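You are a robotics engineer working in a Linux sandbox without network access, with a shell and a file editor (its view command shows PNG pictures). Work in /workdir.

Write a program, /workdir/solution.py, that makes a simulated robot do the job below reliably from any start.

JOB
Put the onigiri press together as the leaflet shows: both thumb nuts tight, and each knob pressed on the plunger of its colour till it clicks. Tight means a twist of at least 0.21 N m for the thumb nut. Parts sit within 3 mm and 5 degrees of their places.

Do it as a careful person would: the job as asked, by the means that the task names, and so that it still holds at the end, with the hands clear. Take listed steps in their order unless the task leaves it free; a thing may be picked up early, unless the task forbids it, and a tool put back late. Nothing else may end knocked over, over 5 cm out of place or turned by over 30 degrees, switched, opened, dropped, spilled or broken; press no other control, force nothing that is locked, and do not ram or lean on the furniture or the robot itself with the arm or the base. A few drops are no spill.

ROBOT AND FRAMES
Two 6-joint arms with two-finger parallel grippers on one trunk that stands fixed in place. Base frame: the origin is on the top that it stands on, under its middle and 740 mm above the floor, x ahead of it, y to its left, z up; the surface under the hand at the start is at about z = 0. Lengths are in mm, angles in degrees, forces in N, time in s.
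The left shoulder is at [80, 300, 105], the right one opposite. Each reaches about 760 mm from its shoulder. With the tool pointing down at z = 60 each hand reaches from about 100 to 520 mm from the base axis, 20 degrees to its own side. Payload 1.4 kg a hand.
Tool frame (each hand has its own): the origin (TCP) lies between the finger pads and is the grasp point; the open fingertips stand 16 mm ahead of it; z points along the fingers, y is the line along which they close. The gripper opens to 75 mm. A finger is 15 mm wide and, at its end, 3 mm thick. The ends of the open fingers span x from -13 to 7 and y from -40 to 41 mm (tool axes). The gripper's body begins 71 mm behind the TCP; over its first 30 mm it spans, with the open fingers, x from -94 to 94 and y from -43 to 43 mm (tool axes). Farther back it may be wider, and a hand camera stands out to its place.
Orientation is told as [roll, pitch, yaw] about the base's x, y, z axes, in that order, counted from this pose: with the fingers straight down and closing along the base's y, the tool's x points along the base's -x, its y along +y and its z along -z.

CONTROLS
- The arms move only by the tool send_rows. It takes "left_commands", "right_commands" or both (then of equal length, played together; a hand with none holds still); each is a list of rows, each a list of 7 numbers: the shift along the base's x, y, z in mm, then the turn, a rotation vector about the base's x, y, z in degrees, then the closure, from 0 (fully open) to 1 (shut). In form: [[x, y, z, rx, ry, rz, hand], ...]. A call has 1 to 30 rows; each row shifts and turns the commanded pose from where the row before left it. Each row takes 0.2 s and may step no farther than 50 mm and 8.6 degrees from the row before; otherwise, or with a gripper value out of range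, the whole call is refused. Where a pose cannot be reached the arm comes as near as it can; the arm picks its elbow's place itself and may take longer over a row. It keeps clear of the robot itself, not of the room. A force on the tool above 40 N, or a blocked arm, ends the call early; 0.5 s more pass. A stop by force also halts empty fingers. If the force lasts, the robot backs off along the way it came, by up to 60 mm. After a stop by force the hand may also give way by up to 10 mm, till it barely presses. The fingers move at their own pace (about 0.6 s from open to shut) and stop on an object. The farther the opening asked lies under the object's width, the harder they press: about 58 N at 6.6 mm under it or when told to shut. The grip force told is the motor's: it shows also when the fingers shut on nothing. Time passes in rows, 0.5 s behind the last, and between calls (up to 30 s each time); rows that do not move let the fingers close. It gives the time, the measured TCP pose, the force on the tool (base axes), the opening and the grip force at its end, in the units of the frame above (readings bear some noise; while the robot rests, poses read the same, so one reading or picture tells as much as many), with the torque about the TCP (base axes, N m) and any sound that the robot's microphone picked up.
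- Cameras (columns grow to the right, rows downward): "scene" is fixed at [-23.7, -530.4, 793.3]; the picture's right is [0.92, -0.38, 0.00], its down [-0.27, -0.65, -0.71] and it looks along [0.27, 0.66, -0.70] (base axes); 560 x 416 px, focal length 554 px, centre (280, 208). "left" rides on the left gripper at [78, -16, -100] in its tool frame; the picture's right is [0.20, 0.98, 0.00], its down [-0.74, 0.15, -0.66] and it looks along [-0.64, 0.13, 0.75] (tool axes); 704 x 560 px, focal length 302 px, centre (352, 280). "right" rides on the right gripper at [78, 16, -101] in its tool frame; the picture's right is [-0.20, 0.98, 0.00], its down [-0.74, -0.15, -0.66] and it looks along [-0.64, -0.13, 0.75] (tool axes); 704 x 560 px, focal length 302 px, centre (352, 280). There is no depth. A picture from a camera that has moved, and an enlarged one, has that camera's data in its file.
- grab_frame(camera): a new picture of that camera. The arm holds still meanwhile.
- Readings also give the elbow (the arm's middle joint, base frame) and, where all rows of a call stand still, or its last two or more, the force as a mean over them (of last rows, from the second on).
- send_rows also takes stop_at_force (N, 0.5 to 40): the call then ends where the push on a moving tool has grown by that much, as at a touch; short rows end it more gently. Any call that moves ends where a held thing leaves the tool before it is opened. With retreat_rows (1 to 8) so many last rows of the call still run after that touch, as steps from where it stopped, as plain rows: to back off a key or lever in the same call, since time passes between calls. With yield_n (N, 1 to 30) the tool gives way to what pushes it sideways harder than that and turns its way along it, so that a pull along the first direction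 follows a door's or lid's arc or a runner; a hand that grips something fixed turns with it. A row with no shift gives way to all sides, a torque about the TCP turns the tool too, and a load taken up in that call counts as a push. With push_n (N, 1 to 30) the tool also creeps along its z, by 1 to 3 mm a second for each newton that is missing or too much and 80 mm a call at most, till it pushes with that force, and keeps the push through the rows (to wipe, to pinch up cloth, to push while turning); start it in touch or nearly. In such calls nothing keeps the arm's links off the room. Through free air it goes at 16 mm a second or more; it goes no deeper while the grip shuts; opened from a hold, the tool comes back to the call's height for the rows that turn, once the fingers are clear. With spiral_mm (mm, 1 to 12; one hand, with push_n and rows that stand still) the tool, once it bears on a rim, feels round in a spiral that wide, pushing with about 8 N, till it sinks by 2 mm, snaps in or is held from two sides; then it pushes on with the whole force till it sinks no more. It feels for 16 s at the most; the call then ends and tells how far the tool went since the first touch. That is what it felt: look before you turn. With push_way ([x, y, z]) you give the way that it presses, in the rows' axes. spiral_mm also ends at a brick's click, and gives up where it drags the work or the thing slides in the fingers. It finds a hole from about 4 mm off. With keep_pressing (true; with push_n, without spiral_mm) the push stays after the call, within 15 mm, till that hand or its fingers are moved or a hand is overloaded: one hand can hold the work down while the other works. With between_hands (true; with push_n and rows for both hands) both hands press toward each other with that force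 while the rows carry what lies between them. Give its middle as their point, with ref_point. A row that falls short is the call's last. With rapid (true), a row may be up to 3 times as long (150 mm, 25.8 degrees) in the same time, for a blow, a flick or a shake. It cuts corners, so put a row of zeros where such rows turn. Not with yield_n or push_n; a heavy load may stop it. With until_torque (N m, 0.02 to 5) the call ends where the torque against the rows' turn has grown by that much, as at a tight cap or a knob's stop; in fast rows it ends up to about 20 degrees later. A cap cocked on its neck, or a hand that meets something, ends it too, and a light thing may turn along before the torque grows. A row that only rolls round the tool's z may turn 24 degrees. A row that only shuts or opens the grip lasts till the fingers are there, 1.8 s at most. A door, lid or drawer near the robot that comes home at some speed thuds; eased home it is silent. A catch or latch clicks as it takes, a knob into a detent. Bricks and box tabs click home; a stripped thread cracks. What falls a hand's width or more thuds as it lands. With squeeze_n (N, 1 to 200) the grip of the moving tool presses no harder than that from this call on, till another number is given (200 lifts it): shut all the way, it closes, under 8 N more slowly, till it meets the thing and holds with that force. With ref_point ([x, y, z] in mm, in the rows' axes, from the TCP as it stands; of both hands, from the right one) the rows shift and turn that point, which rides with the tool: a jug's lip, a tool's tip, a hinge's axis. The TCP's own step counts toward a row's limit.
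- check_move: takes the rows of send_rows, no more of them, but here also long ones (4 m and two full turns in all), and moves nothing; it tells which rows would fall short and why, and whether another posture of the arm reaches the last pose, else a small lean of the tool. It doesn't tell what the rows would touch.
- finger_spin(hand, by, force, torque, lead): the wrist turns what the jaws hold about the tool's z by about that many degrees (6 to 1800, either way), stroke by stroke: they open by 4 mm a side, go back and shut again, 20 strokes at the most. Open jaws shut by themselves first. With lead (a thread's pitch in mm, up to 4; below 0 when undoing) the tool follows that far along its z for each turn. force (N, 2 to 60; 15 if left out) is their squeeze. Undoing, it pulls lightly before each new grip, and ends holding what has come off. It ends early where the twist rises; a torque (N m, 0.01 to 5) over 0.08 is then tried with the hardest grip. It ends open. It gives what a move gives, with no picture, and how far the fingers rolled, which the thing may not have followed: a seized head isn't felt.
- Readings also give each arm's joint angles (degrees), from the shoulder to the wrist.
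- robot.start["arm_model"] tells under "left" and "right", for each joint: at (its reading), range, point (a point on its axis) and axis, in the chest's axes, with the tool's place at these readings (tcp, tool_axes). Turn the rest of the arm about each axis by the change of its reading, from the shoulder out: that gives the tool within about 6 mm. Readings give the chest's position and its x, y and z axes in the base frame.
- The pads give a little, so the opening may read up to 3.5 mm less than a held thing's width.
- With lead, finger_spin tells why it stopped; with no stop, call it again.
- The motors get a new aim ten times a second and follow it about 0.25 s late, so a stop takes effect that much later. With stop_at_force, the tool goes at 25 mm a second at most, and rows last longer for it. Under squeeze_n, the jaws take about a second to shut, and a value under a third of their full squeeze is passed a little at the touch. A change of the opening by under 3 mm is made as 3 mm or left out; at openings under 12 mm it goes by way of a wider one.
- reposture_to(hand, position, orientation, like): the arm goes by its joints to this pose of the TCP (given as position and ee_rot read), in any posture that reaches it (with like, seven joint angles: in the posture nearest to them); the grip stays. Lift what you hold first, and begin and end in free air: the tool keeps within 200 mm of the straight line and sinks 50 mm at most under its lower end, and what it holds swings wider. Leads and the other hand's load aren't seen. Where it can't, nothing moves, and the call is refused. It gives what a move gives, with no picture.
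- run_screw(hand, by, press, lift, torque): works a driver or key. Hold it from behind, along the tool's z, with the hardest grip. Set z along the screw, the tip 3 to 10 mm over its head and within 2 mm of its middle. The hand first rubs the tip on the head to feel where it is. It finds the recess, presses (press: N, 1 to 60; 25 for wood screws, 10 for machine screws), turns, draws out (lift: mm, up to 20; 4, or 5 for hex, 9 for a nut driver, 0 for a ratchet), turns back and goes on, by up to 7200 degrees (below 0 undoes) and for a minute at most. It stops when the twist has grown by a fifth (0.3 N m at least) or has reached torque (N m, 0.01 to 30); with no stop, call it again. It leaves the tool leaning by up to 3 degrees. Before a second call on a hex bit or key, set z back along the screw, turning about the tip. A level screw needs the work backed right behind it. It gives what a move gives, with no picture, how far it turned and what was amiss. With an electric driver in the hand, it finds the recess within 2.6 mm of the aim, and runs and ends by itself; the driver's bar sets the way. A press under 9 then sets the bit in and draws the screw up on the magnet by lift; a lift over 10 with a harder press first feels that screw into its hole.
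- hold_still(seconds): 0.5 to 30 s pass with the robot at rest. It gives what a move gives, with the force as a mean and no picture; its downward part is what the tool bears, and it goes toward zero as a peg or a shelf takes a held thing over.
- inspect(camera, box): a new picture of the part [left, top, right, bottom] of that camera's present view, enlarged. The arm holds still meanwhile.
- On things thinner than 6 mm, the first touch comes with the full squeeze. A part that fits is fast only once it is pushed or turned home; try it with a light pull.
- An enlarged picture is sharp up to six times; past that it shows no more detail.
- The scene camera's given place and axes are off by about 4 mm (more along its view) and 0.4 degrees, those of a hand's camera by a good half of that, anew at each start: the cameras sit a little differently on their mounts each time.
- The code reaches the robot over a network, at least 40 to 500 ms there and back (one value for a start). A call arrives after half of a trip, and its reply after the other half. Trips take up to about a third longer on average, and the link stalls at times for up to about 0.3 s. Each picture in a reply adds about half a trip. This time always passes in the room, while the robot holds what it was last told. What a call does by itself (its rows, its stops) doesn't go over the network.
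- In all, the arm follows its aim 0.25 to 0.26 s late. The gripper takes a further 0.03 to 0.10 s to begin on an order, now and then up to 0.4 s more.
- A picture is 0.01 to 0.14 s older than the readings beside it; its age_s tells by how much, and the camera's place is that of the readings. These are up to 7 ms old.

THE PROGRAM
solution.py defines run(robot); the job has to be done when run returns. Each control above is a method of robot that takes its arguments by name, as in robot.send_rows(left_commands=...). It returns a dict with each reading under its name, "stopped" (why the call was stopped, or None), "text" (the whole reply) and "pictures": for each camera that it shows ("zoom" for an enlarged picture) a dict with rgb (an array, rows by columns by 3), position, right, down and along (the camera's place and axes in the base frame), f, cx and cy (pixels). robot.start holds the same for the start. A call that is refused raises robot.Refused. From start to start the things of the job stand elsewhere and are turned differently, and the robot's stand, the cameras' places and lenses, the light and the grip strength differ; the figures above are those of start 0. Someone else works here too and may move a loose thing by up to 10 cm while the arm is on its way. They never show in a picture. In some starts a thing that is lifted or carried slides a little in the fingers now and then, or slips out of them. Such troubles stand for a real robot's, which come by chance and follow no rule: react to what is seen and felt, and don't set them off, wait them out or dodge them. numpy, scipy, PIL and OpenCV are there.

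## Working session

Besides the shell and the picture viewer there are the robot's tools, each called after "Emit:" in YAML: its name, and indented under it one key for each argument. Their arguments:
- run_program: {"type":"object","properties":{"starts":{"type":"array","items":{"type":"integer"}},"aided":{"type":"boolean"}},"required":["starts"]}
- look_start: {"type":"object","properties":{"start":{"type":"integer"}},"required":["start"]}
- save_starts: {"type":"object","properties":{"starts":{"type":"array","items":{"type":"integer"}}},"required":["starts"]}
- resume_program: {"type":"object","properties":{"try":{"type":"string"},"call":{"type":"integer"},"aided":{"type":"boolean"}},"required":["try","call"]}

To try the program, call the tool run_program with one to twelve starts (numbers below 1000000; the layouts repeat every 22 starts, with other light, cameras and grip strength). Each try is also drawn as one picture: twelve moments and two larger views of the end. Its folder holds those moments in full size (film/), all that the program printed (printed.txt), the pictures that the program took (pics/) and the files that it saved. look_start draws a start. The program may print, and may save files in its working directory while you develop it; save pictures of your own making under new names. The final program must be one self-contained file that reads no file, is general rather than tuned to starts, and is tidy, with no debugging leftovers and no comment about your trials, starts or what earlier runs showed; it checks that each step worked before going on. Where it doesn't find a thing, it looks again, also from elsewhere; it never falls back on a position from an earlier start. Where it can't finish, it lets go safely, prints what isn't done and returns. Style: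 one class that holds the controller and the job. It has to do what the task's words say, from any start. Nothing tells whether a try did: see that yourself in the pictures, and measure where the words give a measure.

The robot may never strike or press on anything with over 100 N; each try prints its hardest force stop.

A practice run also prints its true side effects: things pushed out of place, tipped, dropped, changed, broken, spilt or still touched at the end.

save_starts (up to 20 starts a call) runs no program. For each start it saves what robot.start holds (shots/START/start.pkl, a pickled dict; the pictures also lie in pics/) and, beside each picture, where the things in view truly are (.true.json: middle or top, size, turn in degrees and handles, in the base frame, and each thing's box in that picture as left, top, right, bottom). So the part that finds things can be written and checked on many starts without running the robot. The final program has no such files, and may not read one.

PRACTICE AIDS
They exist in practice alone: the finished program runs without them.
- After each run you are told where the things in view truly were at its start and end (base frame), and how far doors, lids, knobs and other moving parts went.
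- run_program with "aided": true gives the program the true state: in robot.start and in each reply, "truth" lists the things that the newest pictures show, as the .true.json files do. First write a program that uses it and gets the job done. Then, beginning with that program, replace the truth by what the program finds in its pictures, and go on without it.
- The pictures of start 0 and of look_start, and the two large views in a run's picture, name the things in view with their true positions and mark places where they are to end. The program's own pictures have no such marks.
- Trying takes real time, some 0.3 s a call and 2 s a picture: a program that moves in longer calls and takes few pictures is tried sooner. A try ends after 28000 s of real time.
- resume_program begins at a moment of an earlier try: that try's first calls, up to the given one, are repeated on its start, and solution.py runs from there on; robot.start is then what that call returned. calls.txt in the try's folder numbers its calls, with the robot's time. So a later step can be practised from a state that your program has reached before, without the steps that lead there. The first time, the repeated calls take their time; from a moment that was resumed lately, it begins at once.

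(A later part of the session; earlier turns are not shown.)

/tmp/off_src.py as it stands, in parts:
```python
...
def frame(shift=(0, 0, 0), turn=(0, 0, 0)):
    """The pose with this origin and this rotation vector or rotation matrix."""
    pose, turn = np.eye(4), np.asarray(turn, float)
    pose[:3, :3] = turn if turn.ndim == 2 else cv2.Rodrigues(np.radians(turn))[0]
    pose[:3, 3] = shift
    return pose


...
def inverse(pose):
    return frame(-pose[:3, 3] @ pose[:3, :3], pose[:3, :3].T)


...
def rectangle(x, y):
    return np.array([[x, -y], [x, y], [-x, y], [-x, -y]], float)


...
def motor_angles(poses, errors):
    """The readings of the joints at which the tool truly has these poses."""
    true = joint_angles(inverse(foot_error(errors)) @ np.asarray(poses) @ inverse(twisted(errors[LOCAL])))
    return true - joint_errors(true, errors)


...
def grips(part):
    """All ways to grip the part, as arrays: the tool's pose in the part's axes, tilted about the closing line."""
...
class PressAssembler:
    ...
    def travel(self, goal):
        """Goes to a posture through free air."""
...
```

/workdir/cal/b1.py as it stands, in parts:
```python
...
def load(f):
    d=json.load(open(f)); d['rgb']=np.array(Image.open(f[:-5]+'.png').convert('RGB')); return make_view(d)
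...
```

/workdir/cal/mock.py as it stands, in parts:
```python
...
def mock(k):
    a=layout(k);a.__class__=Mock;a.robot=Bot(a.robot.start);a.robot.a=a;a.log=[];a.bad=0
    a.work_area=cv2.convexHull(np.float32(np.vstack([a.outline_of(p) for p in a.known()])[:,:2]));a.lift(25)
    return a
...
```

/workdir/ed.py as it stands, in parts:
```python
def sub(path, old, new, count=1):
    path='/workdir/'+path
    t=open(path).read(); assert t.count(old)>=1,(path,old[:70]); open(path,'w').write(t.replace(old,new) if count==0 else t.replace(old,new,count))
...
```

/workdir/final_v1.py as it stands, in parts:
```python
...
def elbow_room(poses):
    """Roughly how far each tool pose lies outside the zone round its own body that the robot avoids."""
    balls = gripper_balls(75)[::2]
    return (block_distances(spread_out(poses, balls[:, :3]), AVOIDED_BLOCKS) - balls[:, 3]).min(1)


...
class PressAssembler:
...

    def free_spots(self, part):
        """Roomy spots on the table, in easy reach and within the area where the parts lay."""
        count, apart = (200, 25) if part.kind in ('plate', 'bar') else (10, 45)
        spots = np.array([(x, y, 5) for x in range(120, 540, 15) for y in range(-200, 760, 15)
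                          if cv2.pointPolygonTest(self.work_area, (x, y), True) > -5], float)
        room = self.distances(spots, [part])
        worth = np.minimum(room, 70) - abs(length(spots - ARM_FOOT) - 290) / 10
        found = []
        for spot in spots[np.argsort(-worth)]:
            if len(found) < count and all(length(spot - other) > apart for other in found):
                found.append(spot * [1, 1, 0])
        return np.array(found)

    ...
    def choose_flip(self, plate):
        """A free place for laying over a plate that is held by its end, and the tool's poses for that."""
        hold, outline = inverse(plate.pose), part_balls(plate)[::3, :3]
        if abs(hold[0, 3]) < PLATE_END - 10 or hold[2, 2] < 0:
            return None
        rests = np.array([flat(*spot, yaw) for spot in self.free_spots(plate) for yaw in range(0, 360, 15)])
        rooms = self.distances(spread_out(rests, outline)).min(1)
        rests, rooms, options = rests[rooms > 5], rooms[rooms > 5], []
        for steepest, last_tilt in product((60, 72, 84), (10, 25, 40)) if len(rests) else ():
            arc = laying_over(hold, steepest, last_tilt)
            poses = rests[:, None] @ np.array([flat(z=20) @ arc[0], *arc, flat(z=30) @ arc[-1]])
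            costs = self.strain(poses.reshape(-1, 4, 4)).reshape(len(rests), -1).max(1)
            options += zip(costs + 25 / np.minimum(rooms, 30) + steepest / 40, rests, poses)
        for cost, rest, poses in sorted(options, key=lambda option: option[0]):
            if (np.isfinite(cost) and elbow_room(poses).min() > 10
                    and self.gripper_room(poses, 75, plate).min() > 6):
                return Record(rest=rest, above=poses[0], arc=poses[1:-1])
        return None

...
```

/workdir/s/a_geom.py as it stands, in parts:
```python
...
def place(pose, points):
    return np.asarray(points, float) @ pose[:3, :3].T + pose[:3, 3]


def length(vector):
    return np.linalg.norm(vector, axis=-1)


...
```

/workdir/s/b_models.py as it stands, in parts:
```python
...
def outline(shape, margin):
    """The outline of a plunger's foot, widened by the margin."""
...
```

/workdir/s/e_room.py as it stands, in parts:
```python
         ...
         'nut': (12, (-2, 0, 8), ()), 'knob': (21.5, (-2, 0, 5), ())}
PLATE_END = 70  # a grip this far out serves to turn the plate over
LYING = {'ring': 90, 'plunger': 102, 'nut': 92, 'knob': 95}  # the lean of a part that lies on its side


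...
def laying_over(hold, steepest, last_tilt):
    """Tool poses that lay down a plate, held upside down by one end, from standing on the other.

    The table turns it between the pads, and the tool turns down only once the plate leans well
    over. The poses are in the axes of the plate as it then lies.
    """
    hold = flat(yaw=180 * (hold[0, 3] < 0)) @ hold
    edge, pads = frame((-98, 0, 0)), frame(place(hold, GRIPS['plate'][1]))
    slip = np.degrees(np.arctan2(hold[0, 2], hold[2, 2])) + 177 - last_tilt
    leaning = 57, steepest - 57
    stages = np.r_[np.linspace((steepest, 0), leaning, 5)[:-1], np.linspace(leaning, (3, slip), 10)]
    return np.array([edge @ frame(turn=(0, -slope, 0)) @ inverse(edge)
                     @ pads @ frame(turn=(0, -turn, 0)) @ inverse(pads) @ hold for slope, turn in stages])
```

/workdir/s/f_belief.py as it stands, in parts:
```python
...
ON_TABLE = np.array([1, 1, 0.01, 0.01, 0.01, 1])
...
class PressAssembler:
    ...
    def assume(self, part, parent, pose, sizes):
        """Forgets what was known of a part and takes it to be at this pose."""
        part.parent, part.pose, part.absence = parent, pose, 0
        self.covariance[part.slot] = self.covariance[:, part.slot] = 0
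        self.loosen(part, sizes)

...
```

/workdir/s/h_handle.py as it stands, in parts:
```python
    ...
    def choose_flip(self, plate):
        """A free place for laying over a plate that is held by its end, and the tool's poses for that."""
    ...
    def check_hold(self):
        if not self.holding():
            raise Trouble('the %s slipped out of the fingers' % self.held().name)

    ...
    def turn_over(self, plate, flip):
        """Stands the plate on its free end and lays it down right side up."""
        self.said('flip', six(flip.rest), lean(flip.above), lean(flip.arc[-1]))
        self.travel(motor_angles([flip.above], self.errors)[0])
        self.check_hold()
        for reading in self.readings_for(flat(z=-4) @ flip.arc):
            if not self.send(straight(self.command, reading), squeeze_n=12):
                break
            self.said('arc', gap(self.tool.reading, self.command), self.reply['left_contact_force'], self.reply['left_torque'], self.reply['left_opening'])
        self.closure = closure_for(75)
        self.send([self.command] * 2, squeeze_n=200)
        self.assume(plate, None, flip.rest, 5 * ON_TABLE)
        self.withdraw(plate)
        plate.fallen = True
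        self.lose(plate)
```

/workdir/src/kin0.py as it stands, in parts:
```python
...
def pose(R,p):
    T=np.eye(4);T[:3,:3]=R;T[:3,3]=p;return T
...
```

```bash
cd /workdir; grep -n -E "MISHAP|flip|put_down|plan|DONE|CHECKPOINT|lag|<" runs/068_start531/log.txt | cut -c1-220 | head -90; ls shots/5; python3 - <<'E'
import json,glob
for k in (0,3,5,14):
    f=glob.glob(f'shots/{k}/**/*scene*.true.json',recursive=True)
    d=json.load(open(f[0]))
    print(k,type(d), len(d))
    it = d if isinstance(d,list) else d.get('things',d)
    for t in it: print('  ',{kk:t[kk] for kk in t if kk!='box'} if k==3 else (t.get('name'), t.get('middle') or t.get('top')))
E
```

```text
2:[3 t12] lag [-0.85  0.01  0.57  0.    0.18 -0.47]
4:[6 t24] lag [-1.76 -1.29 -0.42 -0.18 -0.08  0.25]
7:[11 t31] lag [ 1.57  1.32  0.54 -0.16  0.1  -0.17]
10:[16 t37] lag [ 0.48 -0.06  0.17  0.42  0.09  0.17]
12:[18 t42] lag [-0.55 -1.28  1.27  0.19  0.05  0.19]
14:[20 t49] lag [-0.1  -1.31 -0.25 -0.26  0.24  0.18]
16:[22 t53] lag [-0.93 -3.08 -0.9   0.17 -0.32 -0.19]
18:[24 t59] lag [-2.14 -0.25 -0.09  0.22  0.15 -0.51]
20:[26 t66] lag [-1.3  -1.35  1.31 -0.27 -0.42 -0.13]
22:[30 t72] lag [-0.83  1.58  0.74 -0.09  0.24 -0.36]
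24:[34 t78] lag [-2.67 -0.86  0.89  0.43 -0.55  0.21]
26:[35 t78] plan mould plate 0 68.0 2.33
27:[37 t88] lag [-1.86  1.79  0.98  0.06  0.42  0.71]
29:[39 t90] lag [-0.8  -0.86  2.71  0.27  0.22  0.34]
35:[52 t108] lag [ 0.84  2.53 -4.07 -1.59  0.13 -0.11]
37:[54 t114] lag [ 2.04 -5.04 -4.43  1.45  0.27 -0.17]
39:[56 t121] lag [ 0.31  0.47  2.69 -0.48  0.43  0.22]
41:[60 t128] lag [-0.18 -0.47  0.51  0.47 -0.83 -0.47]
43:[63 t134] lag [ 0.91  0.64  1.14 -0.34  0.25  0.12]
48:[75 t148]    < send_rows stopped in row 5 (left hand): the force on the tool changed by as much as was asked; the commanded pose now lies on the row's line, as far along as the tool got 
51:[79 t154] lag [ 0.44 -3.78 -3.1  -0.17  0.19  0.4 ]
53:[81 t160] lag [ 1.15  1.38 -1.6   0.4  -0.5  -0.52]
55:[83 t164] lag [-1.35  1.9   1.07  0.05 -0.05 -0.46]
59:[88 t170] lag [ 1.25 -1.22 -0.39  0.23 -0.16  0.28]
61:[92 t176] lag [ 0.85 -0.25 -1.69 -0.19  0.24  0.54]
63:[94 t183] lag [ 2.61 -1.04  2.21  0.2   0.05 -0.15]
66:[95 t183] plan mould plate -5 62.0 7.76
67:[96 t187] lag [-2.01  0.86 -0.22 -0.19  0.41 -0.42]
69:[98 t190] lag [ 0.03  0.01  2.78 -0.33 -0.55  0.25]
75:[110 t206] lag [ 0.68  0.27 -5.12  0.89  0.55 -0.19]
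77:[112 t210] lag [ 1.51 -5.57 -3.44  1.57 -0.14  0.77]
79:[114 t214]    < send_rows stopped in row 8 (left hand): the held thing left the tool; the commanded pose is now the measured one heard: thud
80:[114 t214] MISHAP RuntimeError('the arm was stopped: stopped in row 8 (left hand): the held thing left the tool; the commanded pose is now the measured one') | travel:1367 < carry:1916 < fit:2104 < step:2319 < assembl
81:[118 t222] lag [-0.57 -2.64  1.08  0.   -0.06  0.02]
84:[122 t228] lag [ 1.42 -0.04  0.69 -0.33  0.02  0.51]
86:[126 t235] lag [-1.47 -1.48 -0.29  0.39  0.33 -0.64]
88:[128 t239] lag [-0.35 -0.82 -1.97 -0.07 -0.56  0.09]
92:[131 t250] lag [ 2.48 -1.18  0.53 -0.06  0.23  0.29]
95:[134 t253] plan mould plate 175 62.0 18.19
96:[135 t256] lag [-1.94 -2.51  0.25 -0.28  0.21 -0.06]
98:[138 t259] lag [-1.14  0.09  1.25  0.04  0.12  0.23]
104:[150 t274] flip [360.  25.   0.   0.   0. 150.] 89.18 170.0
105:[152 t284] lag [24.87  0.63 -3.24  0.13  3.86  0.99]
106:[153 t285] lag [24.96  0.72 -3.3   0.03  3.86  1.  ]
107:[154 t287] lag [24.96  0.72 -3.3   0.03  3.86  1.  ]
108:[155 t288] MISHAP RuntimeError('the arm is held back') | come_to_rest:1379 < travel:1364 < turn_over:2002 < put_down:1983 < fit:2094 < step:2319 < assemble:2332
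110:[158 t291] flip [360.  25.   0.   0.   0. 150.] 89.05 170.0
111:[159 t295] lag [23.03  0.75 -6.18  0.16  4.58  1.31]
112:[160 t296] lag [22.83  1.03 -6.17  0.06  4.49  1.26]
113:[161 t298] lag [22.83  1.03 -6.17  0.06  4.49  1.26]
114:[162 t299] MISHAP RuntimeError('the arm is held back') | come_to_rest:1379 < travel:1364 < turn_over:2002 < put_down:1983 < recover:2284 < assemble:2331
116:[165 t302] flip [360.  25.   0.   0.   0. 150.] 89.01 170.0
117:[166 t306] lag [21.9   1.55 -5.08  0.05  4.04  1.19]
118:[167 t307] lag [21.88  2.26 -5.01 -0.15  4.03  1.22]
119:[168 t309] lag [21.88  2.26 -5.01 -0.15  4.03  1.22]
120:[169 t310] MISHAP RuntimeError('the arm is held back') | come_to_rest:1379 < travel:1364 < turn_over:2002 < put_down:1983 < recover:2284 < assemble:2331
122:[172 t313] flip [360.  25.   0.   0.   0. 150.] 88.99 170.0
123:[173 t317] lag [19.79  1.02 -8.08  0.34  3.93  1.15]
124:[174 t318] lag [19.79  1.95 -7.79  0.15  3.92  1.19]
125:[175 t320] lag [19.79  1.95 -7.79  0.15  3.92  1.19]
126:[176 t321] MISHAP RuntimeError('the arm is held back') | come_to_rest:1379 < travel:1364 < turn_over:2002 < put_down:1983 < recover:2284 < assemble:2331
128:[179 t324] flip [360.  25.   0.   0.   0. 150.] 89.27 170.0
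129:[180 t329]    < send_rows stopped in row 3 (left hand): the arm was blocked; the commanded pose is now the measured one stops so far: 1
130:[180 t329] MISHAP RuntimeError('the arm was stopped: stopped in row 3 (left hand): the arm was blocked; the commanded pose is now the measured one') | travel:1367 < turn_over:2002 < put_down:1983 < recover:2284 < ass
131:[181 t330]    < send_rows None stops so far: 1
132:[182 t332]    < send_rows None stops so far: 1
134:[183 t332] flip [360.  25.   0.   0.   0. 150.] 89.7 170.0
135:[184 t335]    < send_rows None stops so far: 1
136:[184 t335] lag [23.08 -0.27 -4.02  0.08  3.9   1.03]
137:[185 t337]    < send_rows None stops so far: 1
138:[185 t337] lag [23.17  0.42 -3.87  0.08  3.99  1.06]
139:[186 t338]    < send_rows None stops so far: 1
140:[186 t338] lag [23.17  0.42 -3.86 -0.02  3.99  1.07]
141:[187 t340]    < send_rows None stops so far: 1
142:[187 t340] MISHAP RuntimeError('the arm is held back') | come_to_rest:1379 < travel:1364 < turn_over:2002 < put_down:1983 < recover:2284 < assemble:2331
143:[188 t341]    < send_rows None stops so far: 1
144:[189 t342]    < send_rows None stops so far: 1
146:[190 t342] flip [360.  25.   0.   0.   0. 150.] 89.96 170.0
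147:[191 t346]    < send_rows None stops so far: 1
148:[191 t346] lag [22.38  2.98 -5.29 -0.06  3.67  1.12]
149:[192 t348]    < send_rows None stops so far: 1
150:[192 t348] lag [22.47  2.8  -5.43 -0.06  3.67  1.12]
151:[193 t349]    < send_rows None stops so far: 1
152:[193 t349] lag [22.47  2.8  -5.43 -0.06  3.67  1.12]
153:[194 t350]    < send_rows None stops so far: 1
154:[194 t350] MISHAP RuntimeError('the arm is held back') | come_to_rest:1379 < travel:1364 < turn_over:2002 < put_down:1983 < recover:2284 < assemble:2331
155:[195 t352]    < send_rows None stops so far: 1
156:[196 t353]    < send_rows None stops so far: 1
158:[197 t353] flip [360.  25.   0.   0.   0. 150.] 90.13 170.0
159:[198 t357]    < send_rows None stops so far: 1
pics
start.pkl
0 <class 'dict'> 2
   ('onigiri press base', None)
   ('mould plate', None)
   ('heart ring', None)
   ('heart plunger', None)
   ('triangle ring', None)
   ('triangle plunger', None)
   ('round ring', None)
   ('round plunger', None)
   ('guide bar', None)
   ('pink knob', None)
   ('yellow knob', None)
   ('green knob', None)
   ('thumb nut', None)
   ('thumb nut', None)
   ('green divider', None)
   ('green divider', None)
3 <class 'dict'> 2
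   {'name': 'onigiri press base', 'centre': [326.0, 270.0, 57.0], 'size': [268.0, 86.0, 114.0], 'yaw': -91.0, 'tilt': 0, 'foot_top_z': [0.0, 114.0]}
   {'name': 'mould plate', 'centre': [420.0, 260.0, 9.0], 'size': [196.0, 56.0, 17.0], 'yaw': -89.0, 'tilt': 0, 'foot_top_z': [0.0, 17.0]}
   {'name': 'heart ring', 'centre': [345.0, 483.0, 18.0], 'size': [53.0, 49.0, 36.0], 'yaw': 91.0, 'tilt': 0, 'foot_top_z': [0.0, 36.0]}
   {'name': 'heart plunger', 'centre': [185.0, 194.0, 45.0], 'size': [44.0, 40.0, 90.0], 'yaw': -44.0, 'tilt': 0, 'foot_top_z': [0.0, 90.0]}
   {'name': 'triangle ring', 'centre': [232.0, 308.0, 18.0], 'size': [53.0, 49.0, 36.0], 'yaw': -101.0, 'tilt': 0, 'foot_top_z': [0.0, 36.0]}
   {'name': 'triangle plunger', 'centre': [246.0, 1.0, 45.0], 'size': [45.0, 41.0, 90.0], 'yaw': -25.0, 'tilt': 0, 'foot_top_z': [0.0, 90.0]}
   {'name': 'round ring', 'centre': [151.0, 97.0, 18.0], 'size': [50.0, 50.0, 36.0], 'yaw': -132.0, 'tilt': 0, 'foot_top_z': [0.0, 36.0]}
   {'name': 'round plunger', 'centre': [455.0, 94.0, 45.0], 'size': [42.0, 42.0, 90.0], 'yaw': -86.0, 'tilt': 0, 'foot_top_z': [0.0, 90.0]}
   {'name': 'guide bar', 'centre': [527.0, 230.0, 6.0], 'size': [264.0, 32.0, 11.0], 'yaw': -95.0, 'tilt': 0, 'foot_top_z': [0.0, 11.0]}
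   {'name': 'pink knob', 'centre': [212.0, 381.0, 15.0], 'size': [31.0, 31.0, 30.0], 'yaw': 165.0, 'tilt': 0, 'foot_top_z': [0.0, 30.0]}
   {'name': 'yellow knob', 'centre': [420.0, 447.0, 15.0], 'size': [31.0, 31.0, 30.0], 'yaw': 8.0, 'tilt': 0, 'foot_top_z': [0.0, 30.0]}
   {'name': 'green knob', 'centre': [145.0, 297.0, 15.0], 'size': [31.0, 31.0, 30.0], 'yaw': 121.0, 'tilt': 0, 'foot_top_z': [0.0, 30.0]}
   {'name': 'thumb nut', 'centre': [470.0, 396.0, 9.0], 'size': [31.0, 31.0, 18.0], 'yaw': -95.0, 'tilt': 0, 'foot_top_z': [0.0, 18.0]}
   {'name': 'folded blue t-shirt', 'centre': [205.0, 659.0, 30.0], 'size': [180.0, 199.0, 20.0], 'yaw': -89.0, 'tilt': 0, 'foot_top_z': [20.0, 41.0]}
   {'name': 'folded blue t-shirt', 'centre': [211.0, 665.0, 10.0], 'size': [180.0, 199.0, 20.0], 'yaw': -91.0, 'tilt': 0, 'foot_top_z': [0.0, 20.0]}
   {'name': 'bento box', 'centre': [370.0, -325.0, 23.0], 'size': [174.0, 108.0, 45.0], 'yaw': -90.0, 'tilt': 0, 'foot_top_z': [0.0, 45.0]}
5 <class 'dict'> 2
   ('onigiri press base', None)
   ('mould plate', None)
   ('heart ring', None)
   ('heart plunger', None)
   ('triangle ring', None)
   ('triangle plunger', None)
   ('round ring', None)
   ('round plunger', None)
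   ('guide bar', None)
   ('pink knob', None)
   ('yellow knob', None)
   ('green knob', None)
   ('thumb nut', None)
   ('thumb nut', None)
   ('green divider', None)
   ('green divider', None)
14 <class 'dict'> 2
   ('onigiri press base', None)
   ('mould plate', None)
   ('heart ring', None)
   ('heart plunger', None)
   ('triangle ring', None)
   ('triangle plunger', None)
   ('round ring', None)
   ('round plunger', None)
   ('guide bar', None)
   ('pink knob', None)
   ('yellow knob', None)
   ('green knob', None)
   ('thumb nut', None)
   ('thumb nut', None)
   ('green divider', None)
   ('green divider', None)
```

```bash
cd /workdir; cat > cal/foreign.py <<'E'
import json,glob,numpy as np,cv2
def rect(t):
    c=t['centre'];s=t['size'];a=np.radians(t['yaw']);R=np.array([[np.cos(a),-np.sin(a)],[np.sin(a),np.cos(a)]])
    return np.array([(u*s[0]/2,v*s[1]/2) for u in np.linspace(-1,1,9) for v in np.linspace(-1,1,9)])@R.T+c[:2]
OWN=('press base','plate','ring','plunger','guide bar','knob','thumb nut')
for k in range(22):
    things={}
    for f in glob.glob(f'shots/{k}/pics/*.true.json'):
        for t in json.load(open(f))['things']:
            if 'centre' in t: things[(t['name'],tuple(t['centre']))]=t
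    own=[t for t in things.values() if any(o in t['name'] for o in OWN)]
    hull=cv2.convexHull(np.float32(np.vstack([rect(t) for t in own])))
    out=[]
    for t in things.values():
        if t in own: continue
        d=-max(cv2.pointPolygonTest(hull,tuple(map(float,p)),True) for p in rect(t))
        out.append((round(d),t['name'][:14],[int(v) for v in t['centre'][:2]],int(t['foot_top_z'][1])))
    h=hull[:,0]
    print(k,len(own),'x',int(h[:,0].min()),int(h[:,0].max()),'y',int(h[:,1].min()),int(h[:,1].max()),sorted(out)[:3])
E
python3 cal/foreign.py; cat cal/mock.py | head -70; cat x/dropplate.py
```

```text
0 14 x 136 552 y -114 390 [(119, 'green divider', [320, -235], 41), (159, 'green divider', [320, -275], 41)]
1 14 x 62 507 y -159 359 [(16, 'upper bento ti', [405, -265], 51), (143, 'green divider', [270, -285], 41)]
2 14 x 63 493 y -114 418 [(40, 'upper bento ti', [405, -215], 51), (159, 'green divider', [270, -275], 41)]
3 13 x 115 554 y -27 509 [(63, 'folded blue t-', [205, 659], 41), (65, 'folded blue t-', [211, 665], 20), (219, 'bento box', [370, -325], 45)]
4 14 x 89 540 y -105 404 [(127, 'green divider', [320, -235], 41), (167, 'green divider', [320, -275], 41)]
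5 14 x 66 552 y -102 413 [(154, 'green divider', [320, -235], 41), (193, 'green divider', [320, -275], 41)]
6 14 x 49 558 y 102 626 [(57, 'folded blue t-', [205, 759], 41), (241, 'bento box', [370, -225], 45)]
7 13 x 56 552 y -64 425 [(119, 'green divider', [320, -185], 41), (159, 'green divider', [320, -225], 41), (224, 'bento box', [370, -375], 45)]
8 14 x 90 549 y -130 376 [(104, 'upper bento ti', [455, -265], 51), (175, 'green divider', [320, -285], 41)]
9 14 x 150 558 y -106 409 [(128, 'green divider', [320, -235], 41), (168, 'green divider', [320, -275], 41)]
10 14 x 83 558 y -153 413 [(100, 'green divider', [320, -235], 41), (139, 'green divider', [320, -275], 41)]
11 14 x 39 558 y 190 711 [(232, 'bento box', [370, -125], 45), (247, 'bento lid', [500, -125], 39)]
12 14 x 75 557 y 62 609 [(233, 'bento box', [370, -225], 45), (270, 'bento lid', [500, -225], 39)]
13 14 x 84 558 y 120 601 [(66, 'folded blue t-', [205, 759], 41), (268, 'bento box', [370, -225], 45)]
14 14 x 74 549 y -112 422 [(120, 'green divider', [320, -235], 41), (160, 'green divider', [320, -275], 41)]
15 14 x 77 558 y 94 603 [(66, 'folded blue t-', [205, 759], 41), (232, 'bento box', [370, -225], 45)]
16 14 x 123 558 y -189 387 [(75, 'green divider', [320, -235], 41), (112, 'green divider', [320, -275], 41)]
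17 14 x 116 558 y -65 473 [(173, 'green divider', [320, -225], 41), (244, 'bento box', [370, -375], 45)]
18 14 x 102 558 y 90 616 [(235, 'bento box', [370, -225], 45), (255, 'bento lid', [500, -225], 39)]
19 14 x 82 553 y -105 410 [(128, 'green divider', [320, -235], 41), (168, 'green divider', [320, -275], 41)]
20 13 x 133 559 y -133 396 [(26, 'upper bento ti', [455, -215], 51), (112, 'green divider', [320, -235], 41), (152, 'green divider', [320, -275], 41)]
21 14 x 71 558 y 209 691 [(247, 'bento box', [370, -125], 45), (268, 'bento lid', [500, -125], 39)]
from off import *
def keepout(Ts,opening):
    p=[9.14,43.63,17.55,114.04,53.38,-5.59,49.4,-5.84,-1.29,78.14,34.31,55.23];Ts=np.array(Ts);Q=joint_angles(Ts);sw=np.radians(-Q[:,0]);U=np.c_[np.cos(sw),np.sin(sw),0*sw]
    B=gripper_balls(opening);P=np.einsum('nij,kj->nki',Ts[:,:3,:3],B[:,:3])+Ts[:,None,:3,3]-ARM_FOOT
    V=np.cross(UP,U);L=np.stack([(P*U[:,None]).sum(-1),(P*V[:,None]).sum(-1),P[...,2]],-1)
    q2=np.radians(Q[:,1])[:,None];x,z=L[...,0]-20,L[...,2]-105
    A=np.stack([x*np.cos(q2)-z*np.sin(q2),L[...,1],x*np.sin(q2)+z*np.cos(q2)],-1)
    d=[block_distances(P,np.array([block(0,0,-50,50.6,0,(15.3,89.2))]))-21.3,np.hypot(np.maximum(np.hypot(x,z)-29.3,0),np.maximum(abs(L[...,1])-7.9,0))-21.3,
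       block_distances(A,np.array([block(-20,0,0,264,0,(30,16.9))]))-21.3,block_distances(P+ARM_FOOT,np.array([block(0,0,0,200,55)]))]
    return (np.array(d)-B[:,3]-4.5*(B[:,0]>20)).min((0,2))+4
class Bot:
    Refused=KeyError
    def __init__(s,start): s.start=start;s.T=read_pose(start);s.opening=75;s.checks=0;s.rows=0;s.block=0
    def walk(s,rows):
        T=s.T;short=[]
        for i,r in enumerate(rows):
            G=frame(T[:3,3]+r[:3],frame(turn=r[3:6])[:3,:3]@T[:3,:3]);P=np.array(straight(T,G,6,3))
            ok=(keepout(P,s.opening)>0)&(s.a.margins(joint_angles(P))>-1.5)
            if not ok.all():
                short.append(i+1);n=ok.argmin()
                if s.real: return (P[n-1] if n else T),short
            T=G
        return T,short
    def check_move(s,left_commands):
        s.checks+=1;s.real=False;T,short=s.walk(left_commands)
        return {'text':'would fall short: row '+', '.join(map(str,short))+' (' if short else 'ok'}
    def send_rows(s,left_commands=None,right_commands=None,**k):
        short=[]
        if left_commands:
            s.real=True;s.rows+=len(left_commands);s.T,short=s.walk(left_commands);s.opening=max(75.5*(1-left_commands[-1][6]),s.block)
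        if short: s.a.log.append('SHORT')
        return dict(left_position=s.T[:3,3],left_ee_rot=Rotation.from_matrix(s.T[:3,:3]@DOWN).as_euler('xyz',degrees=True),left_opening=s.opening,right_position=[260,-420,160],stopped=None,text='out of reach' if short else '',left_contact_force=[0,0,0],left_torque=[0,0,0])
class Mock(PressAssembler):
    def look(s,*p,**k):
        s.pictures+=1
        for x in s.parts.values(): x.seen=s.pictures
        return {x.name:Record(good=True) for x in s.parts.values()}
    def said(s,*w):
        if w[0]=='plan': s.log.append('%s:%d/%.0f'%(''.join(x[:2] for x in w[1].split()),w[2],w[4]))
    def mishap(s,t):
        import traceback
        s.log.append('**%s@%s**'%(str(t)[:28],'<'.join(f.name for f in traceback.extract_tb(t.__traceback__)[::-1][:3])));s.bad+=1
    def finished(s,p):
        pass
    def grip(s,part,way):
        s.robot.block=way.width-1;return super().grip(part,way)
    def release(s,part,parent,*a,**k):
        s.robot.block=0;super().release(part,parent,*a,**k)
    def lower(s,part,target,radii=None):
        s.glide(target()@inverse(part.pose));return True
    def press_home(s,k): k.fast=True
    def tighten(s,nut):
        s.choose_sweep(nut);nut.fast=True;nut.pose=nut.pose@flat(z=-8)
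def mock(k):
    a=layout(k);a.__class__=Mock;a.robot=Bot(a.robot.start);a.robot.a=a;a.log=[];a.bad=0
    a.work_area=cv2.convexHull(np.float32(np.vstack([a.outline_of(p) for p in a.known()])[:,:2]));a.lift(25)
    return a
if __name__=='__main__':
    for k in map(int,sys.argv[1:]):
        t0=time.time();a=mock(k);a.assemble();a.leave();a.log+=['FAILED']*bool(a.next_step())
        print(k,'%.0fs'%(time.time()-t0),'chk',a.robot.checks,*[x for x in a.log if ':' not in x or float(x.split('/')[-1])>3.5 or '**' in x][:9],'picks',sum('/' in x for x in a.log),flush=True)
class Dropper(Dev):
    def next_step(s):
        p = super().next_step()
        return p if p is s.plate else None
    def step(s, part):
        if part: super().step(part)
    def fit(s, part):
        rng = s.rng
        if s.held() is not part and part.sure and not part.fallen and part.name not in s.moved:
            s.moved.add(part.name)
            if rng.random() < MOVE:
                d = polar(rng.uniform(20, 100), rng.uniform(0, 360)); part.pose = frame((*d, 0)) @ part.pose @ flat(yaw=rng.uniform(-30, 30)); LOG('MOVED', part.name, d)
        if part.name == s.base_at:
            s.base_at = None; d = polar(rng.uniform(20, 80), rng.uniform(0, 360)) * [.6, 1]; s.base.pose = frame((*d, 0)) @ s.base.pose @ flat(yaw=rng.uniform(-12, 12)); LOG('MOVED base', d)
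        super().fit(part)
    def travel(s, goal):
        rng, part = s.rng, s.held()
        if part and part.name not in s.tested and rng.random() < CHANCE.get(part.kind, 0.3) * DROP:
            s.tested.add(part.name); s.checkpoint('before_' + part.name.replace(' ', '_'))
            path = s.route(s.tool.joints, goal)
            if path is not None:
                u = min(rng.uniform(0.4, 1.1), 1); rows = s.rows_along(path); n = max(int(u * len(rows)), 1)
                rs = rows_through([s.command, *rows[:n + 2]], s.closure)
                for r in rs[n:]: r[6] = closure_for(s.width + 15)
                rs += [[0, 0, 0, 0, 0, 0, closure_for(s.width + 15)]] * 2
                for i in range(0, len(rs), 30): s.take(s.robot.send_rows(left_commands=rs[i:i + 30]))
                s.command = s.tool.reading if s.halt else rows[:n + 2][-1]
                LOG('DROPPED', part.name, round(u, 2), s.where(part)[:3, 3])
                raise Trouble('dropped')
        if part: s.tested.add(part.name)
        super().travel(goal)
    def find_fallen(s, part):
        ok = super().find_fallen(part)
        th = vars(SPY[0]).get('truth') or []
        th = th['things'] if isinstance(th, dict) else th
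        LOG('FOUND' if ok else 'NOTFOUND', part.name, ok and (place(s.where(part), part.middle), round(lean(s.where(part)))), [t.get('centre') for t in th if t['name'].split()[-2:] == part.name.split()[-2:]])
        s.checkpoint('found_%d' % SPY[0].n)
        return ok
CHANCE = {'plate': 1, 'bar': 0.6, 'ring': 0.25, 'plunger': 0.35, 'nut': 0.4, 'knob': 0.2}
DROP, MOVE = 1, 0
def run(robot):
    a = Dropper(robot) if not FROM else Dropper.restore(robot, FROM)
    try:
        if not FROM:
            a.tested, a.moved = set(), set(); a.rng = np.random.default_rng(int(robot.start['pictures']['left']['rgb'].sum()))
            a.base_at = a.steps()[a.rng.integers(13)].name if 0 else None
            a.begin(); LOG('survey', len(a.known()), len(a.visited)); a.checkpoint('survey')
        for k, v in dict(moved=set(), base_at=None).items(): vars(a).setdefault(k, v)
        for p in a.parts.values(): vars(p).setdefault('doubts', 0)
        a.assemble(); a.leave()
        print('END', a.done(a.plate), 'cpu', round(time.process_time()))
    except Exception:
        LOG(traceback.format_exc()); a.checkpoint('error'); print('CRASH')
    a.state()
FROM = ''
```

View /workdir/runs/068_start531/film.png

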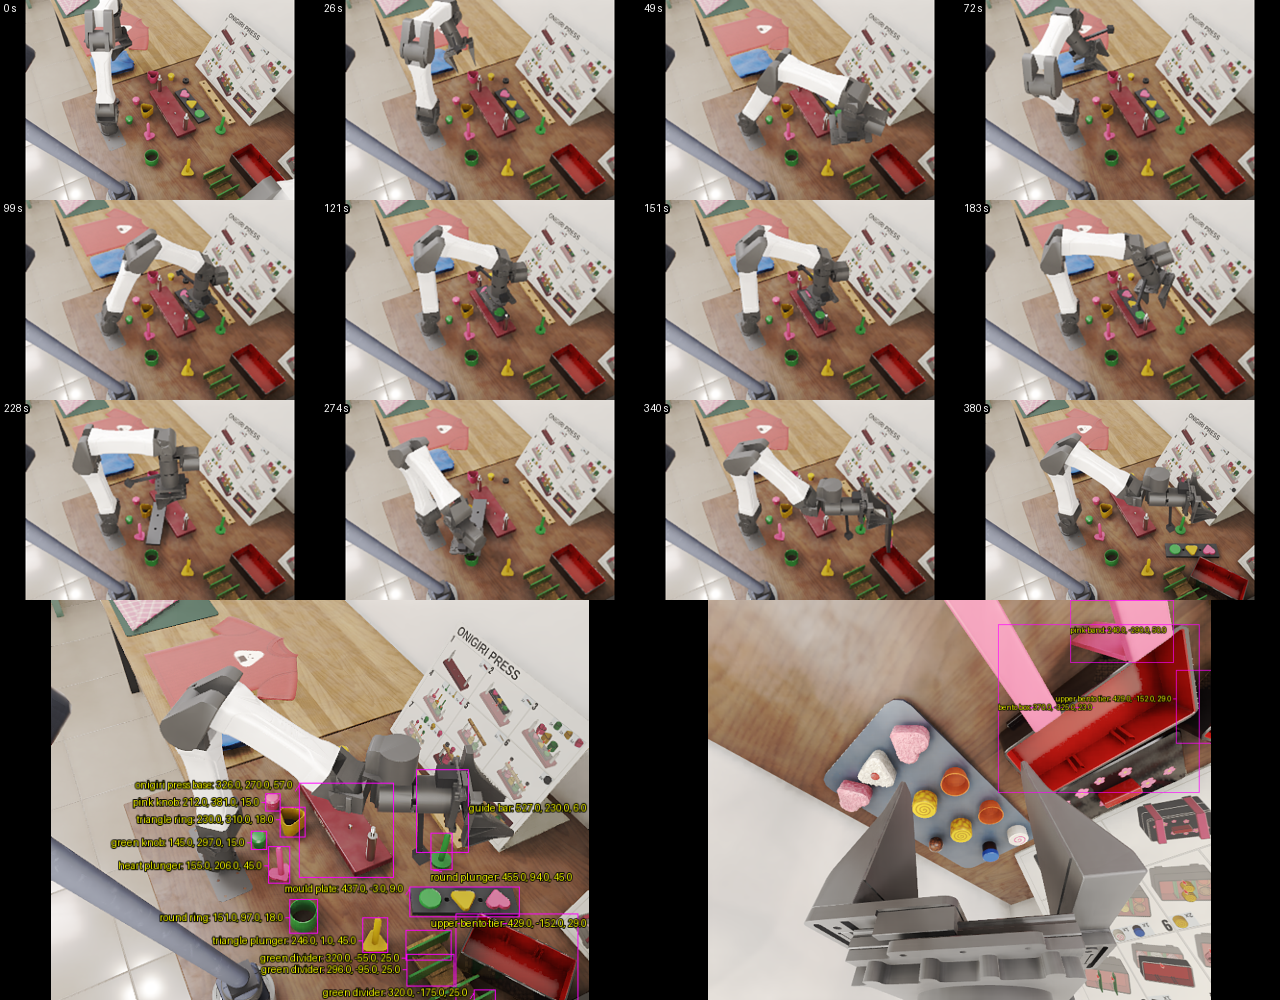

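```bash
cd /workdir; cat cal/off.py; cat ed.py; grep -n "work_area" s/*.py | cut -c1-170; sed -n 1,60p s/f_belief.py; ls cal | tr '\n' ' '
```

```text
import os;os.environ['OMP_NUM_THREADS']='1';os.environ['OPENBLAS_NUM_THREADS']='1'
import sys,pickle,glob,time,json
exec(compile(''.join(open(f).read() for f in sorted(glob.glob('/workdir/s/[a-x]_*.py'))),'/tmp/off_src.py','exec'))
open('/tmp/off_src.py','w').write(''.join(open(f).read() for f in sorted(glob.glob('/workdir/s/[a-x]_*.py'))))
np.set_printoptions(precision=2, suppress=True, linewidth=200)
def six(T): return np.r_[T[:3, 3], rotation_vector(T[:3, :3])]
def tpose(t):
    T=flat(*t['centre'][:2],0,t['yaw']);n=t['name']
    return T@flat(0,-4.3 if 'triangle' in n else .8 if 'heart' in n else 0)
def restore(path):
    s=PressAssembler.__new__(PressAssembler);vars(s).update(pickle.load(open('/workdir/runs/'+path+'.pkl','rb'))[1]);return s
FILL={7:[('green knob',250,420)],3:[('thumb nut',300,430)],20:[('thumb nut',330,350)]}
def layout(k):
    a=PressAssembler(Record(start=pickle.load(open(f'/workdir/shots/{k}/start.pkl','rb'))))
    th=json.load(open(f'/workdir/shots/{k}/pics/000_right.true.json'))['things']+[dict(name=n,centre=[x,y,0],yaw=0) for n,x,y in FILL.get(k,[])]
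    for t in th:
        for p in a.parts.values():
            if p.pose is None and (t['name'].split()[-2:]==p.name.split()[-2:] or p.kind=='base' and 'press base' in t['name']):
                a.assume(p,None,tpose(t if p.kind!='base' else {**t,'yaw':t['yaw']%180-180}),ON_TABLE);p.sure=True;break
    a.place_leaflet();return a
def sub(path, old, new, count=1):
    path='/workdir/'+path
    t=open(path).read(); assert t.count(old)>=1,(path,old[:70]); open(path,'w').write(t.replace(old,new) if count==0 else t.replace(old,new,count))
A,B,C,D,E,F,G,HF,H,J,Z=['s/%s.py'%n for n in 'a_geom b_models c_vision d_arm e_room f_belief g_motion h_fallen h_handle i_job z_dev'.split()]
s/f_belief.py:34:        self.width, self.snapped, self.halt, self.work_area = 0, False, None, None
s/h_handle.py:120:                          if cv2.pointPolygonTest(self.work_area, (x, y), True) > -5], float)
s/h_handle.py:156:            inside = min(cv2.pointPolygonTest(self.work_area, tuple(point[:2]), True)
s/i_job.py:281:        self.work_area = cv2.convexHull(np.float32(np.vstack(list(map(self.outline_of, self.known())))[:, :2]))
s/i_job.py:285:        if self.work_area is None:
s/z_dev.py:58:        vars(s).setdefault('snapped', False); vars(s).setdefault('halt', None); vars(s).setdefault('work_area', np.float32([[100,0],[500,0],[500,400],[100,4
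# ---------------------------------------------------------------- the controller and the job

ON_TABLE = np.array([1, 1, 0.01, 0.01, 0.01, 1])
Trouble = RuntimeError


def read_pose(reply, hand='left'):
    turn = Rotation.from_euler('xyz', reply[hand + '_ee_rot'], degrees=True)
    return frame(reply[hand + '_position'], turn.as_matrix() @ DOWN)


def closure_for(opening):
    return float(np.clip(1 - opening / 75.5, 0, 1))


def rows_through(poses, closure):
    """The robot's rows that lead from the first pose through the others."""
    return [[*map(float, (end - start)[:3, 3]), *map(float, rotation_vector(end[:3, :3] @ start[:3, :3].T)),
             closure] for start, end in zip(poses, poses[1:])]


class PressAssembler:
    """Finds the parts, keeps one Kalman filter over them and the arm's errors, and does the job."""

    def __init__(self, robot):
        self.robot, self.reply = robot, robot.start
        self.command, self.closure = read_pose(robot.start), 0.0
        self.limits = np.array(robot.start['arm_model']['left']['range'], float)[ARM_JOINTS]
        self.limits[2, 0] = FOREARM_BEND + 12
        self.lens = make_view(robot.start['pictures']['left'])
        self.frame_size = np.array(self.lens.rgb.shape[1::-1], float)
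        self.mount = inverse(self.command) @ self.lens.read
        self.leaflet, self.reached, self.visited = 500, 0, []
        self.width, self.snapped, self.halt, self.work_area = 0, False, None, None
        self.parts, self.pictures, self.view = make_parts(), 0, None
        self.colours = {paint: np.zeros(np.prod(COLOUR_CELLS)) for part in self.parts.values()
                        for paint in np.unique(part.mesh.paint)}
        self.base, self.plate, self.bar = [self.parts[name] for name in ('base', 'mould plate', 'guide bar')]
        self.tool = Record(joints=joint_angles(self.command[None])[0])
        self.camera = Record(parent=self.tool, pose=self.mount)
        self.nodes = [self.camera, *self.parts.values()]
        self.errors = ERROR_MEAN.copy()
        for number, node in enumerate(self.nodes):
            node.slot = slice(len(self.errors) + 6 * number, len(self.errors) + 6 * number + 6)
        spread = np.r_[ERROR_SPREAD, [2] * 3, [0.13] * 3, np.zeros(6 * len(self.parts))]
        self.covariance = np.diag(spread ** 2)
        self.follow(self.command)

    # ------------------------------------------------------------ what is believed

    def follow(self, reading):
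        """Takes in a new reading of the tool's pose."""
        joints = joint_angles(reading[None])
        kept = np.exp(-length(joints[0] - self.tool.joints) / 40)
        self.errors[LOCAL] *= kept
        self.covariance[LOCAL] *= kept
        self.covariance[:, LOCAL] *= kept
        self.covariance[LOCAL, LOCAL] += np.diag((1 - kept ** 2) * ERROR_SPREAD[LOCAL] ** 2)
        self.tool.joints, self.tool.reading = joints[0], reading
        self.tool.true = self.tool.slope = None
D.json F.json b1.py b2.py b3.py b4.py b5.py bars.pkl c1.py c2.py c3.py c4.py c5.py c6.py c7.py cases.pkl cm.py cm2.py cm3.py cm4.py cm5.py cm6.py cocked.py d1.py d2.py f1.py f3.py foreign.py h1.py kin.pkl kin5.pkl knock.py mock.py off.py off_old.py p1.py p2.py p3.py p4.py perch.py q1.py q2.py r1.py r2.py r3.py r4.py u1.py u2.py u3.py u4.py u5.py u6.py vis0.py w1.py 
```

```bash
cd /workdir; rm -rf s_bak7; cp -r s s_bak7
python3 - <<'E'
from ed import *
sub(H,'''    def free_spots(self, part):''','''    def overhang(self, points):
        """How far the points reach beyond the area where the parts lay. Out there stand other things."""
        return -min(cv2.pointPolygonTest(self.work_area, tuple(point[:2]), True) for point in points)

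    def free_spots(self, part):''')
sub(H,'''        spots = np.array([(x, y, 5) for x in range(120, 540, 15) for y in range(-200, 760, 15)
                          if cv2.pointPolygonTest(self.work_area, (x, y), True) > -5], float)
''','''        spots = np.array([(x, y, 5) for x in range(120, 540, 15) for y in range(-200, 760, 15)
                          if self.overhang([(x, y)]) < 5], float)
''')
sub(H,'''            inside = min(cv2.pointPolygonTest(self.work_area, tuple(point[:2]), True)
                         for point in place(puts[i] @ part.pose, outline[::5, :3]))
            costs[i] += max(25 - room, 0) / 5 + max(20 - elbow_room(puts[[i]])[0], 0) + max(-inside, 0)
            costs[i] += 0 if room > 3 and inside > -20 else np.inf
''','''            beyond = self.overhang(place(puts[i] @ part.pose, outline[::5, :3]))
            costs[i] += max(25 - room, 0) / 5 + max(20 - elbow_room(puts[[i]])[0], 0) + max(beyond, 0)
            costs[i] += 0 if room > 3 and beyond < 20 else np.inf
''')
sub(H,'''        rests, rooms, options = rests[rooms > 5], rooms[rooms > 5], []
''','''        rests, rooms, options = rests[rooms > 5], rooms[rooms > 5], []
        risks = 25 / np.minimum(rooms, 30)
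        for i, rest in enumerate(rests):
            risks[i] += max(self.overhang(place(rest, PLATE_CORNERS)), 0) / 6
            risks[i] += 20 * sum(length((rest - other)[:2, [0, 3]] @ (-98, 1)) < 60 for other in self.blocked)
''')
sub(H,'''            options += zip(costs + 25 / np.minimum(rooms, 30) + steepest / 40, rests, poses)''','''            options += zip(costs + risks + steepest / 40, rests, poses)''')
E
grep -n "98\|28" s/b_models.py | head; grep -n "def rectangle" -A4 s/a_geom.py s/b_models.py; grep -n "def place" -A4 s/a_geom.py
```

```text
113:    meshes = [prism(rectangle(98, 28), 0, PLATE_TOP, 'grey')]
115:    blocks = [block(0, 0, 0, PLATE_TOP, half=(98, 28))]
185:    body = prism(rectangle(52, max(opening / 2 + 28, 48)) - [42, 0], -95, -48, '')
s/b_models.py:23:def rectangle(x, y):
s/b_models.py-24-    return np.array([[x, -y], [x, y], [-x, y], [-x, -y]], float)
s/b_models.py-25-
s/b_models.py-26-
s/b_models.py-27-def lobes(shape):
68:def place(pose, points):
69-    return np.asarray(points, float) @ pose[:3, :3].T + pose[:3, 3]
70-
71-
72-def length(vector):
```

```bash
cd /workdir; python3 - <<'E'
from ed import *
sub(H,'''        risks = 25 / np.minimum(rooms, 30)
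        for i, rest in enumerate(rests):
            risks[i] += max(self.overhang(place(rest, PLATE_CORNERS)), 0) / 6
            risks[i] += 20 * sum(length((rest - other)[:2, [0, 3]] @ (-98, 1)) < 60 for other in self.blocked)
''','''        risks = 25 / np.minimum(rooms, 30)
        for i, rest in enumerate(rests):
            risks[i] += max(self.overhang(place(rest, np.c_[rectangle(98, 28), np.zeros(4)])), 0) / 6
            risks[i] += 10 * sum(length(place(rest, PLATE_EDGE) - spot) < 70 for spot in self.blocked)
''')
sub(H,'''        self.travel(motor_angles([flip.above], self.errors)[0])
        self.check_hold()
''','''        try:
            self.travel(motor_angles([flip.above], self.errors)[0])
        except Trouble:
            self.blocked.append(place(flip.rest, PLATE_EDGE))
            raise
        self.check_hold()
''')
sub(E,'''PLATE_END = 70  # a grip this far out serves to turn the plate over
''','''PLATE_END = 70  # a grip this far out serves to turn the plate over
PLATE_EDGE = (-98, 0, 0)  # on this edge it stands meanwhile
''')
sub(E,"edge, pads = frame((-98, 0, 0)), frame","edge, pads = frame(PLATE_EDGE), frame")
sub(F,"self.leaflet, self.reached, self.visited = 500, 0, []","self.leaflet, self.reached, self.visited, self.blocked = 500, 0, [], []")
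sub(Z,"vars(s).setdefault('snapped', False);","vars(s).setdefault('blocked', []); vars(s).setdefault('snapped', False);")
E
cat > cal/fl.py <<'E'
import sys
from mock import *
def rect(c,s,yaw):
    a=np.radians(yaw);R=np.array([[np.cos(a),-np.sin(a)],[np.sin(a),np.cos(a)]])
    return np.array([(u*s[0]/2,v*s[1]/2) for u in np.linspace(-1,1,15) for v in np.linspace(-1,1,15)])@R.T+c[:2]
for k in map(int,sys.argv[1:]):
    a=mock(k);p=a.plate;ways=grips(p);out=[]
    for tilt in (175,-160,150,-175):
        for sh in (82,):
            i=np.flatnonzero((ways.tilt==tilt)&(abs(ways.jaws[:,0,3]-sh)<1))
            for j in i[:2]:
                a.assume(p,a.tool,inverse(ways.pose[j]),ON_TABLE);a.width=55
                t0=time.time();f=a.choose_flip(p)
                out.append('-' if f is None else '%d'%a.overhang(place(f.rest,np.c_[rectangle(98,28),np.zeros(4)]))+'(%d,%d)'%tuple(f.rest[:2,3]))
    print(k,*out,'%.0fs'%(time.time()-t0),flush=True)
E
cd cal; nproc; time (for k in 0 1 2 3 4 5 6 7 8 9 10 11 12 13 14 15 16 17 18 19 20 21; do echo $k; done | xargs -P $(nproc) -n 1 python3 fl.py | sort -n)
```

```text
2
0 - -42(450,85) -52(450,175) - - -66(450,115) - - 2s
1 - -79(375,115) -76(375,175) - - -99(375,115) - -10(405,55) 2s
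2 - -2(360,325) -40(420,160) - - -70(390,160) - 97(300,-95) 2s
3 - -3(300,70) - - - -3(300,70) - 60(300,40) 2s
4 - -35(450,70) -55(450,160) - - -35(450,70) - 68(225,-20) 2s
5 - 7(465,85) -54(465,175) - - -20(465,115) - 40(240,-20) 2s
6 - -6(375,535) -27(465,430) - - -5(465,460) - 68(465,565) 2s
7 - 7(390,40) -34(465,175) - - -13(465,145) - 101(480,10) 2s
8 - -4(180,70) - - - -4(180,70) - 28(225,-35) 2s
9 - -33(450,85) -61(465,175) - - -33(450,85) - - 2s
10 - -60(450,100) -61(465,160) - - -60(450,100) - -22(330,-5) 2s
11 - -56(300,340) -15(180,505) - - -58(465,490) - 97(285,685) 2s
12 - -23(345,205) 34(480,280) - - -23(345,205) - 30(405,205) 2s
13 - -3(345,175) -23(465,430) - - -3(345,175) - 83(480,550) 2s
14 - -29(450,40) -78(435,175) - - -29(450,40) - 31(390,-50) 2s
15 - 39(240,115) 36(405,520) - - 9(240,145) - - 2s
16 - -2(450,25) -48(465,175) - - -2(450,25) - 5(270,-50) 2s
17 - 7(300,-5) -41(465,160) - - -41(465,160) - 60(300,-5) 2s
18 - 11(465,280) 9(465,280) - - -40(465,370) - 61(465,550) 2s
19 - -93(270,100) -55(465,175) - - -15(465,115) - 92(360,-65) 2s
20 - -27(450,55) -76(450,175) - - -27(450,55) - 32(465,-5) 2s
21 - -36(465,535) 58(300,685) - - -36(465,535) - 60(165,640) 2s
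real	2m53.292s
user	5m10.084s
sys	0m21.193s
```

```bash
cd /workdir; ls x; ls -d runs/04[5-8]* | tr '\n' ' '; grep -l "flip" runs/*/log.txt | while read f; do echo $f $(grep -c " flip " $f) $(grep " flip " $f | head -1 | cut -c1-80) $(grep -c "DONE mould" $f); done; sed -n 95,104p runs/068_start531/log.txt | cut -c1-200; ls runs/068_start531/*.pkl; sed -n 128,136p runs/068_start531/calls.txt | cut -c1-150
```

```text
c1.py
c2.py
c3.py
c4.py
cock.py
drop.py
dropplate.py
flip305.py
full.py
k1.py
n1.py
n2.py
n3.py
p1.py
p2.py
peek.py
r419.py
t1.py
t2.py
t9.py
runs/046_start224 runs/046_start300 runs/046_start301 runs/046_start302 runs/046_start303 runs/046_start304 runs/046_start305 runs/046_start306 runs/046_start307 runs/046_start308 runs/046_start309 runs/046_start310 runs/047_start305 runs/048_start305 runs/047_start305/log.txt 1 [131 t231] flip [ 270. 355. 0. -0. -0. -105.] 98.44 170.0 0
runs/048_start305/log.txt 1 [127 t207] flip [465. 40. 0. 0. 0. 90.] 88.84 170.0 0
runs/049_start402/log.txt 1 [69 t104] flip [ 495. 565. 0. -0. -0. -105.] 88.99 140.0 1
runs/068_start531/log.txt 9 [150 t274] flip [360. 25. 0. 0. 0. 150.] 89.18 170.0 0
[134 t253] plan mould plate 175 62.0 18.19
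[135 t256] lag [-1.94 -2.51  0.25 -0.28  0.21 -0.06]
[136 t256]   look x1.0 0.2s bas q0.67 v0.5; moupla q0.96 v0.7; heaplu q0.88 v1.0; rourin q0.57 v1.0; rouplu q0.90 v0.6
[138 t259] lag [-1.14  0.09  1.25  0.04  0.12  0.23]
[139 t259]   look x1.8 0.1s moupla q0.93 v0.7; rourin q0.94 v0.4
[145 t265]   look x1.7 0.1s moupla q0.92 v0.7; rourin q0.81 v0.7
[148 t272] grip mould plate 55.3 56.0
[150 t274]   look x1.5 0.1s heaplu q0.68 v0.4; rourin q0.95 v0.3; moupla q0.88 v0.6
[150 t274] hold [ 0.51 -0.13 -0.3   0.07 -0.18 -0.04]
[150 t274] flip [360.  25.   0.   0.   0. 150.] 89.18 170.0
runs/068_start531/examine129.pkl
128 238.9 s send_rows
129 239.4 s inspect
130 245.4 s inspect
131 250.1 s send_rows
132 250.5 s inspect
133 252.7 s send_rows
134 253.2 s check_move
135 256.0 s send_rows
136 256.4 s grab_frame
```

Emit:
save_starts:
  starts: [531]

```text
shots/531: start.pkl, pics/000_scene.true.json, pics/000_right.true.json, pics/000_left.true.json
```

```bash
cd /workdir; cat x/flip305.py; cat x/full.py; cat go.sh; cat p.sh; cat sm.sh
```

```text
def run(robot):
    a = Dev.restore(robot, '046_start305/survey'); SPY[0].n = 45
    try:
        a.take(robot.start); a.command = a.tool.reading; p = a.plate; p.mesh = make_parts()[p.name].mesh
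        p.pose = flat(370, 190, 0, 90); p.fallen = True; a.lose(p); a.recover(True)
        for i in range(5):
            if not a.done(p):
                try: a.step(p)
                except Trouble as t: a.mishap(t); a.recover(True)
                a.checkpoint('step%d' % i)
        print('END', a.done(p))
    except Exception:
        LOG(traceback.format_exc()); a.checkpoint('error'); print('CRASH')
    a.state()
class Full(Dev):
    def begin(s):
        super().begin(); LOG('survey', len(s.known()), len(s.visited)); s.checkpoint('survey')
def run(robot):
    a = Full(robot) if not FROM else Full.restore(robot, FROM)
    try:
        a.assemble(); a.leave()
        print('END', [p.name for p in a.steps() if not a.done(p)], 'cpu', round(time.process_time()))
    except Exception:
        LOG(traceback.format_exc()); a.checkpoint('error'); print('CRASH')
    a.state()
#!/bin/bash
# ./go.sh [RUN/checkpoint] -> dev build of the full job
cd /workdir; ./build.sh x/full.py >/dev/null; echo "FROM = '$1'" >> solution.py
[ -n "$1" ] && grep "CHECKPOINT ${1#*/} " runs/${1%/*}/log.txt | tail -1
#!/bin/bash
# ./p.sh RUN FROM TO [width] : log lines of these calls
awk -v a=$2 -v b=$3 '{n=substr($1,2)+0} n>=a && n<=b' /workdir/runs/$1/log.txt | grep -v -e "] lag" -e CHECKP | cut -c1-${4:-200}
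#!/bin/bash
# ./sm.sh N : summary of the last N runs
cd /workdir; for d in $(ls -d runs/*/ | tail -$1); do echo "== $d $(grep -c DONE $d/log.txt) done, $(grep -E 'DONE|FAILED' $d/log.txt | tail -1)"; grep -E -e "MISHAP|FAILED|Error|survey [0-9]|   < " $d/log.txt | grep -v -e "heard: snap$" -e "torque grew" | cut -c1-${2:-220} | head -${3:-14}; done
```

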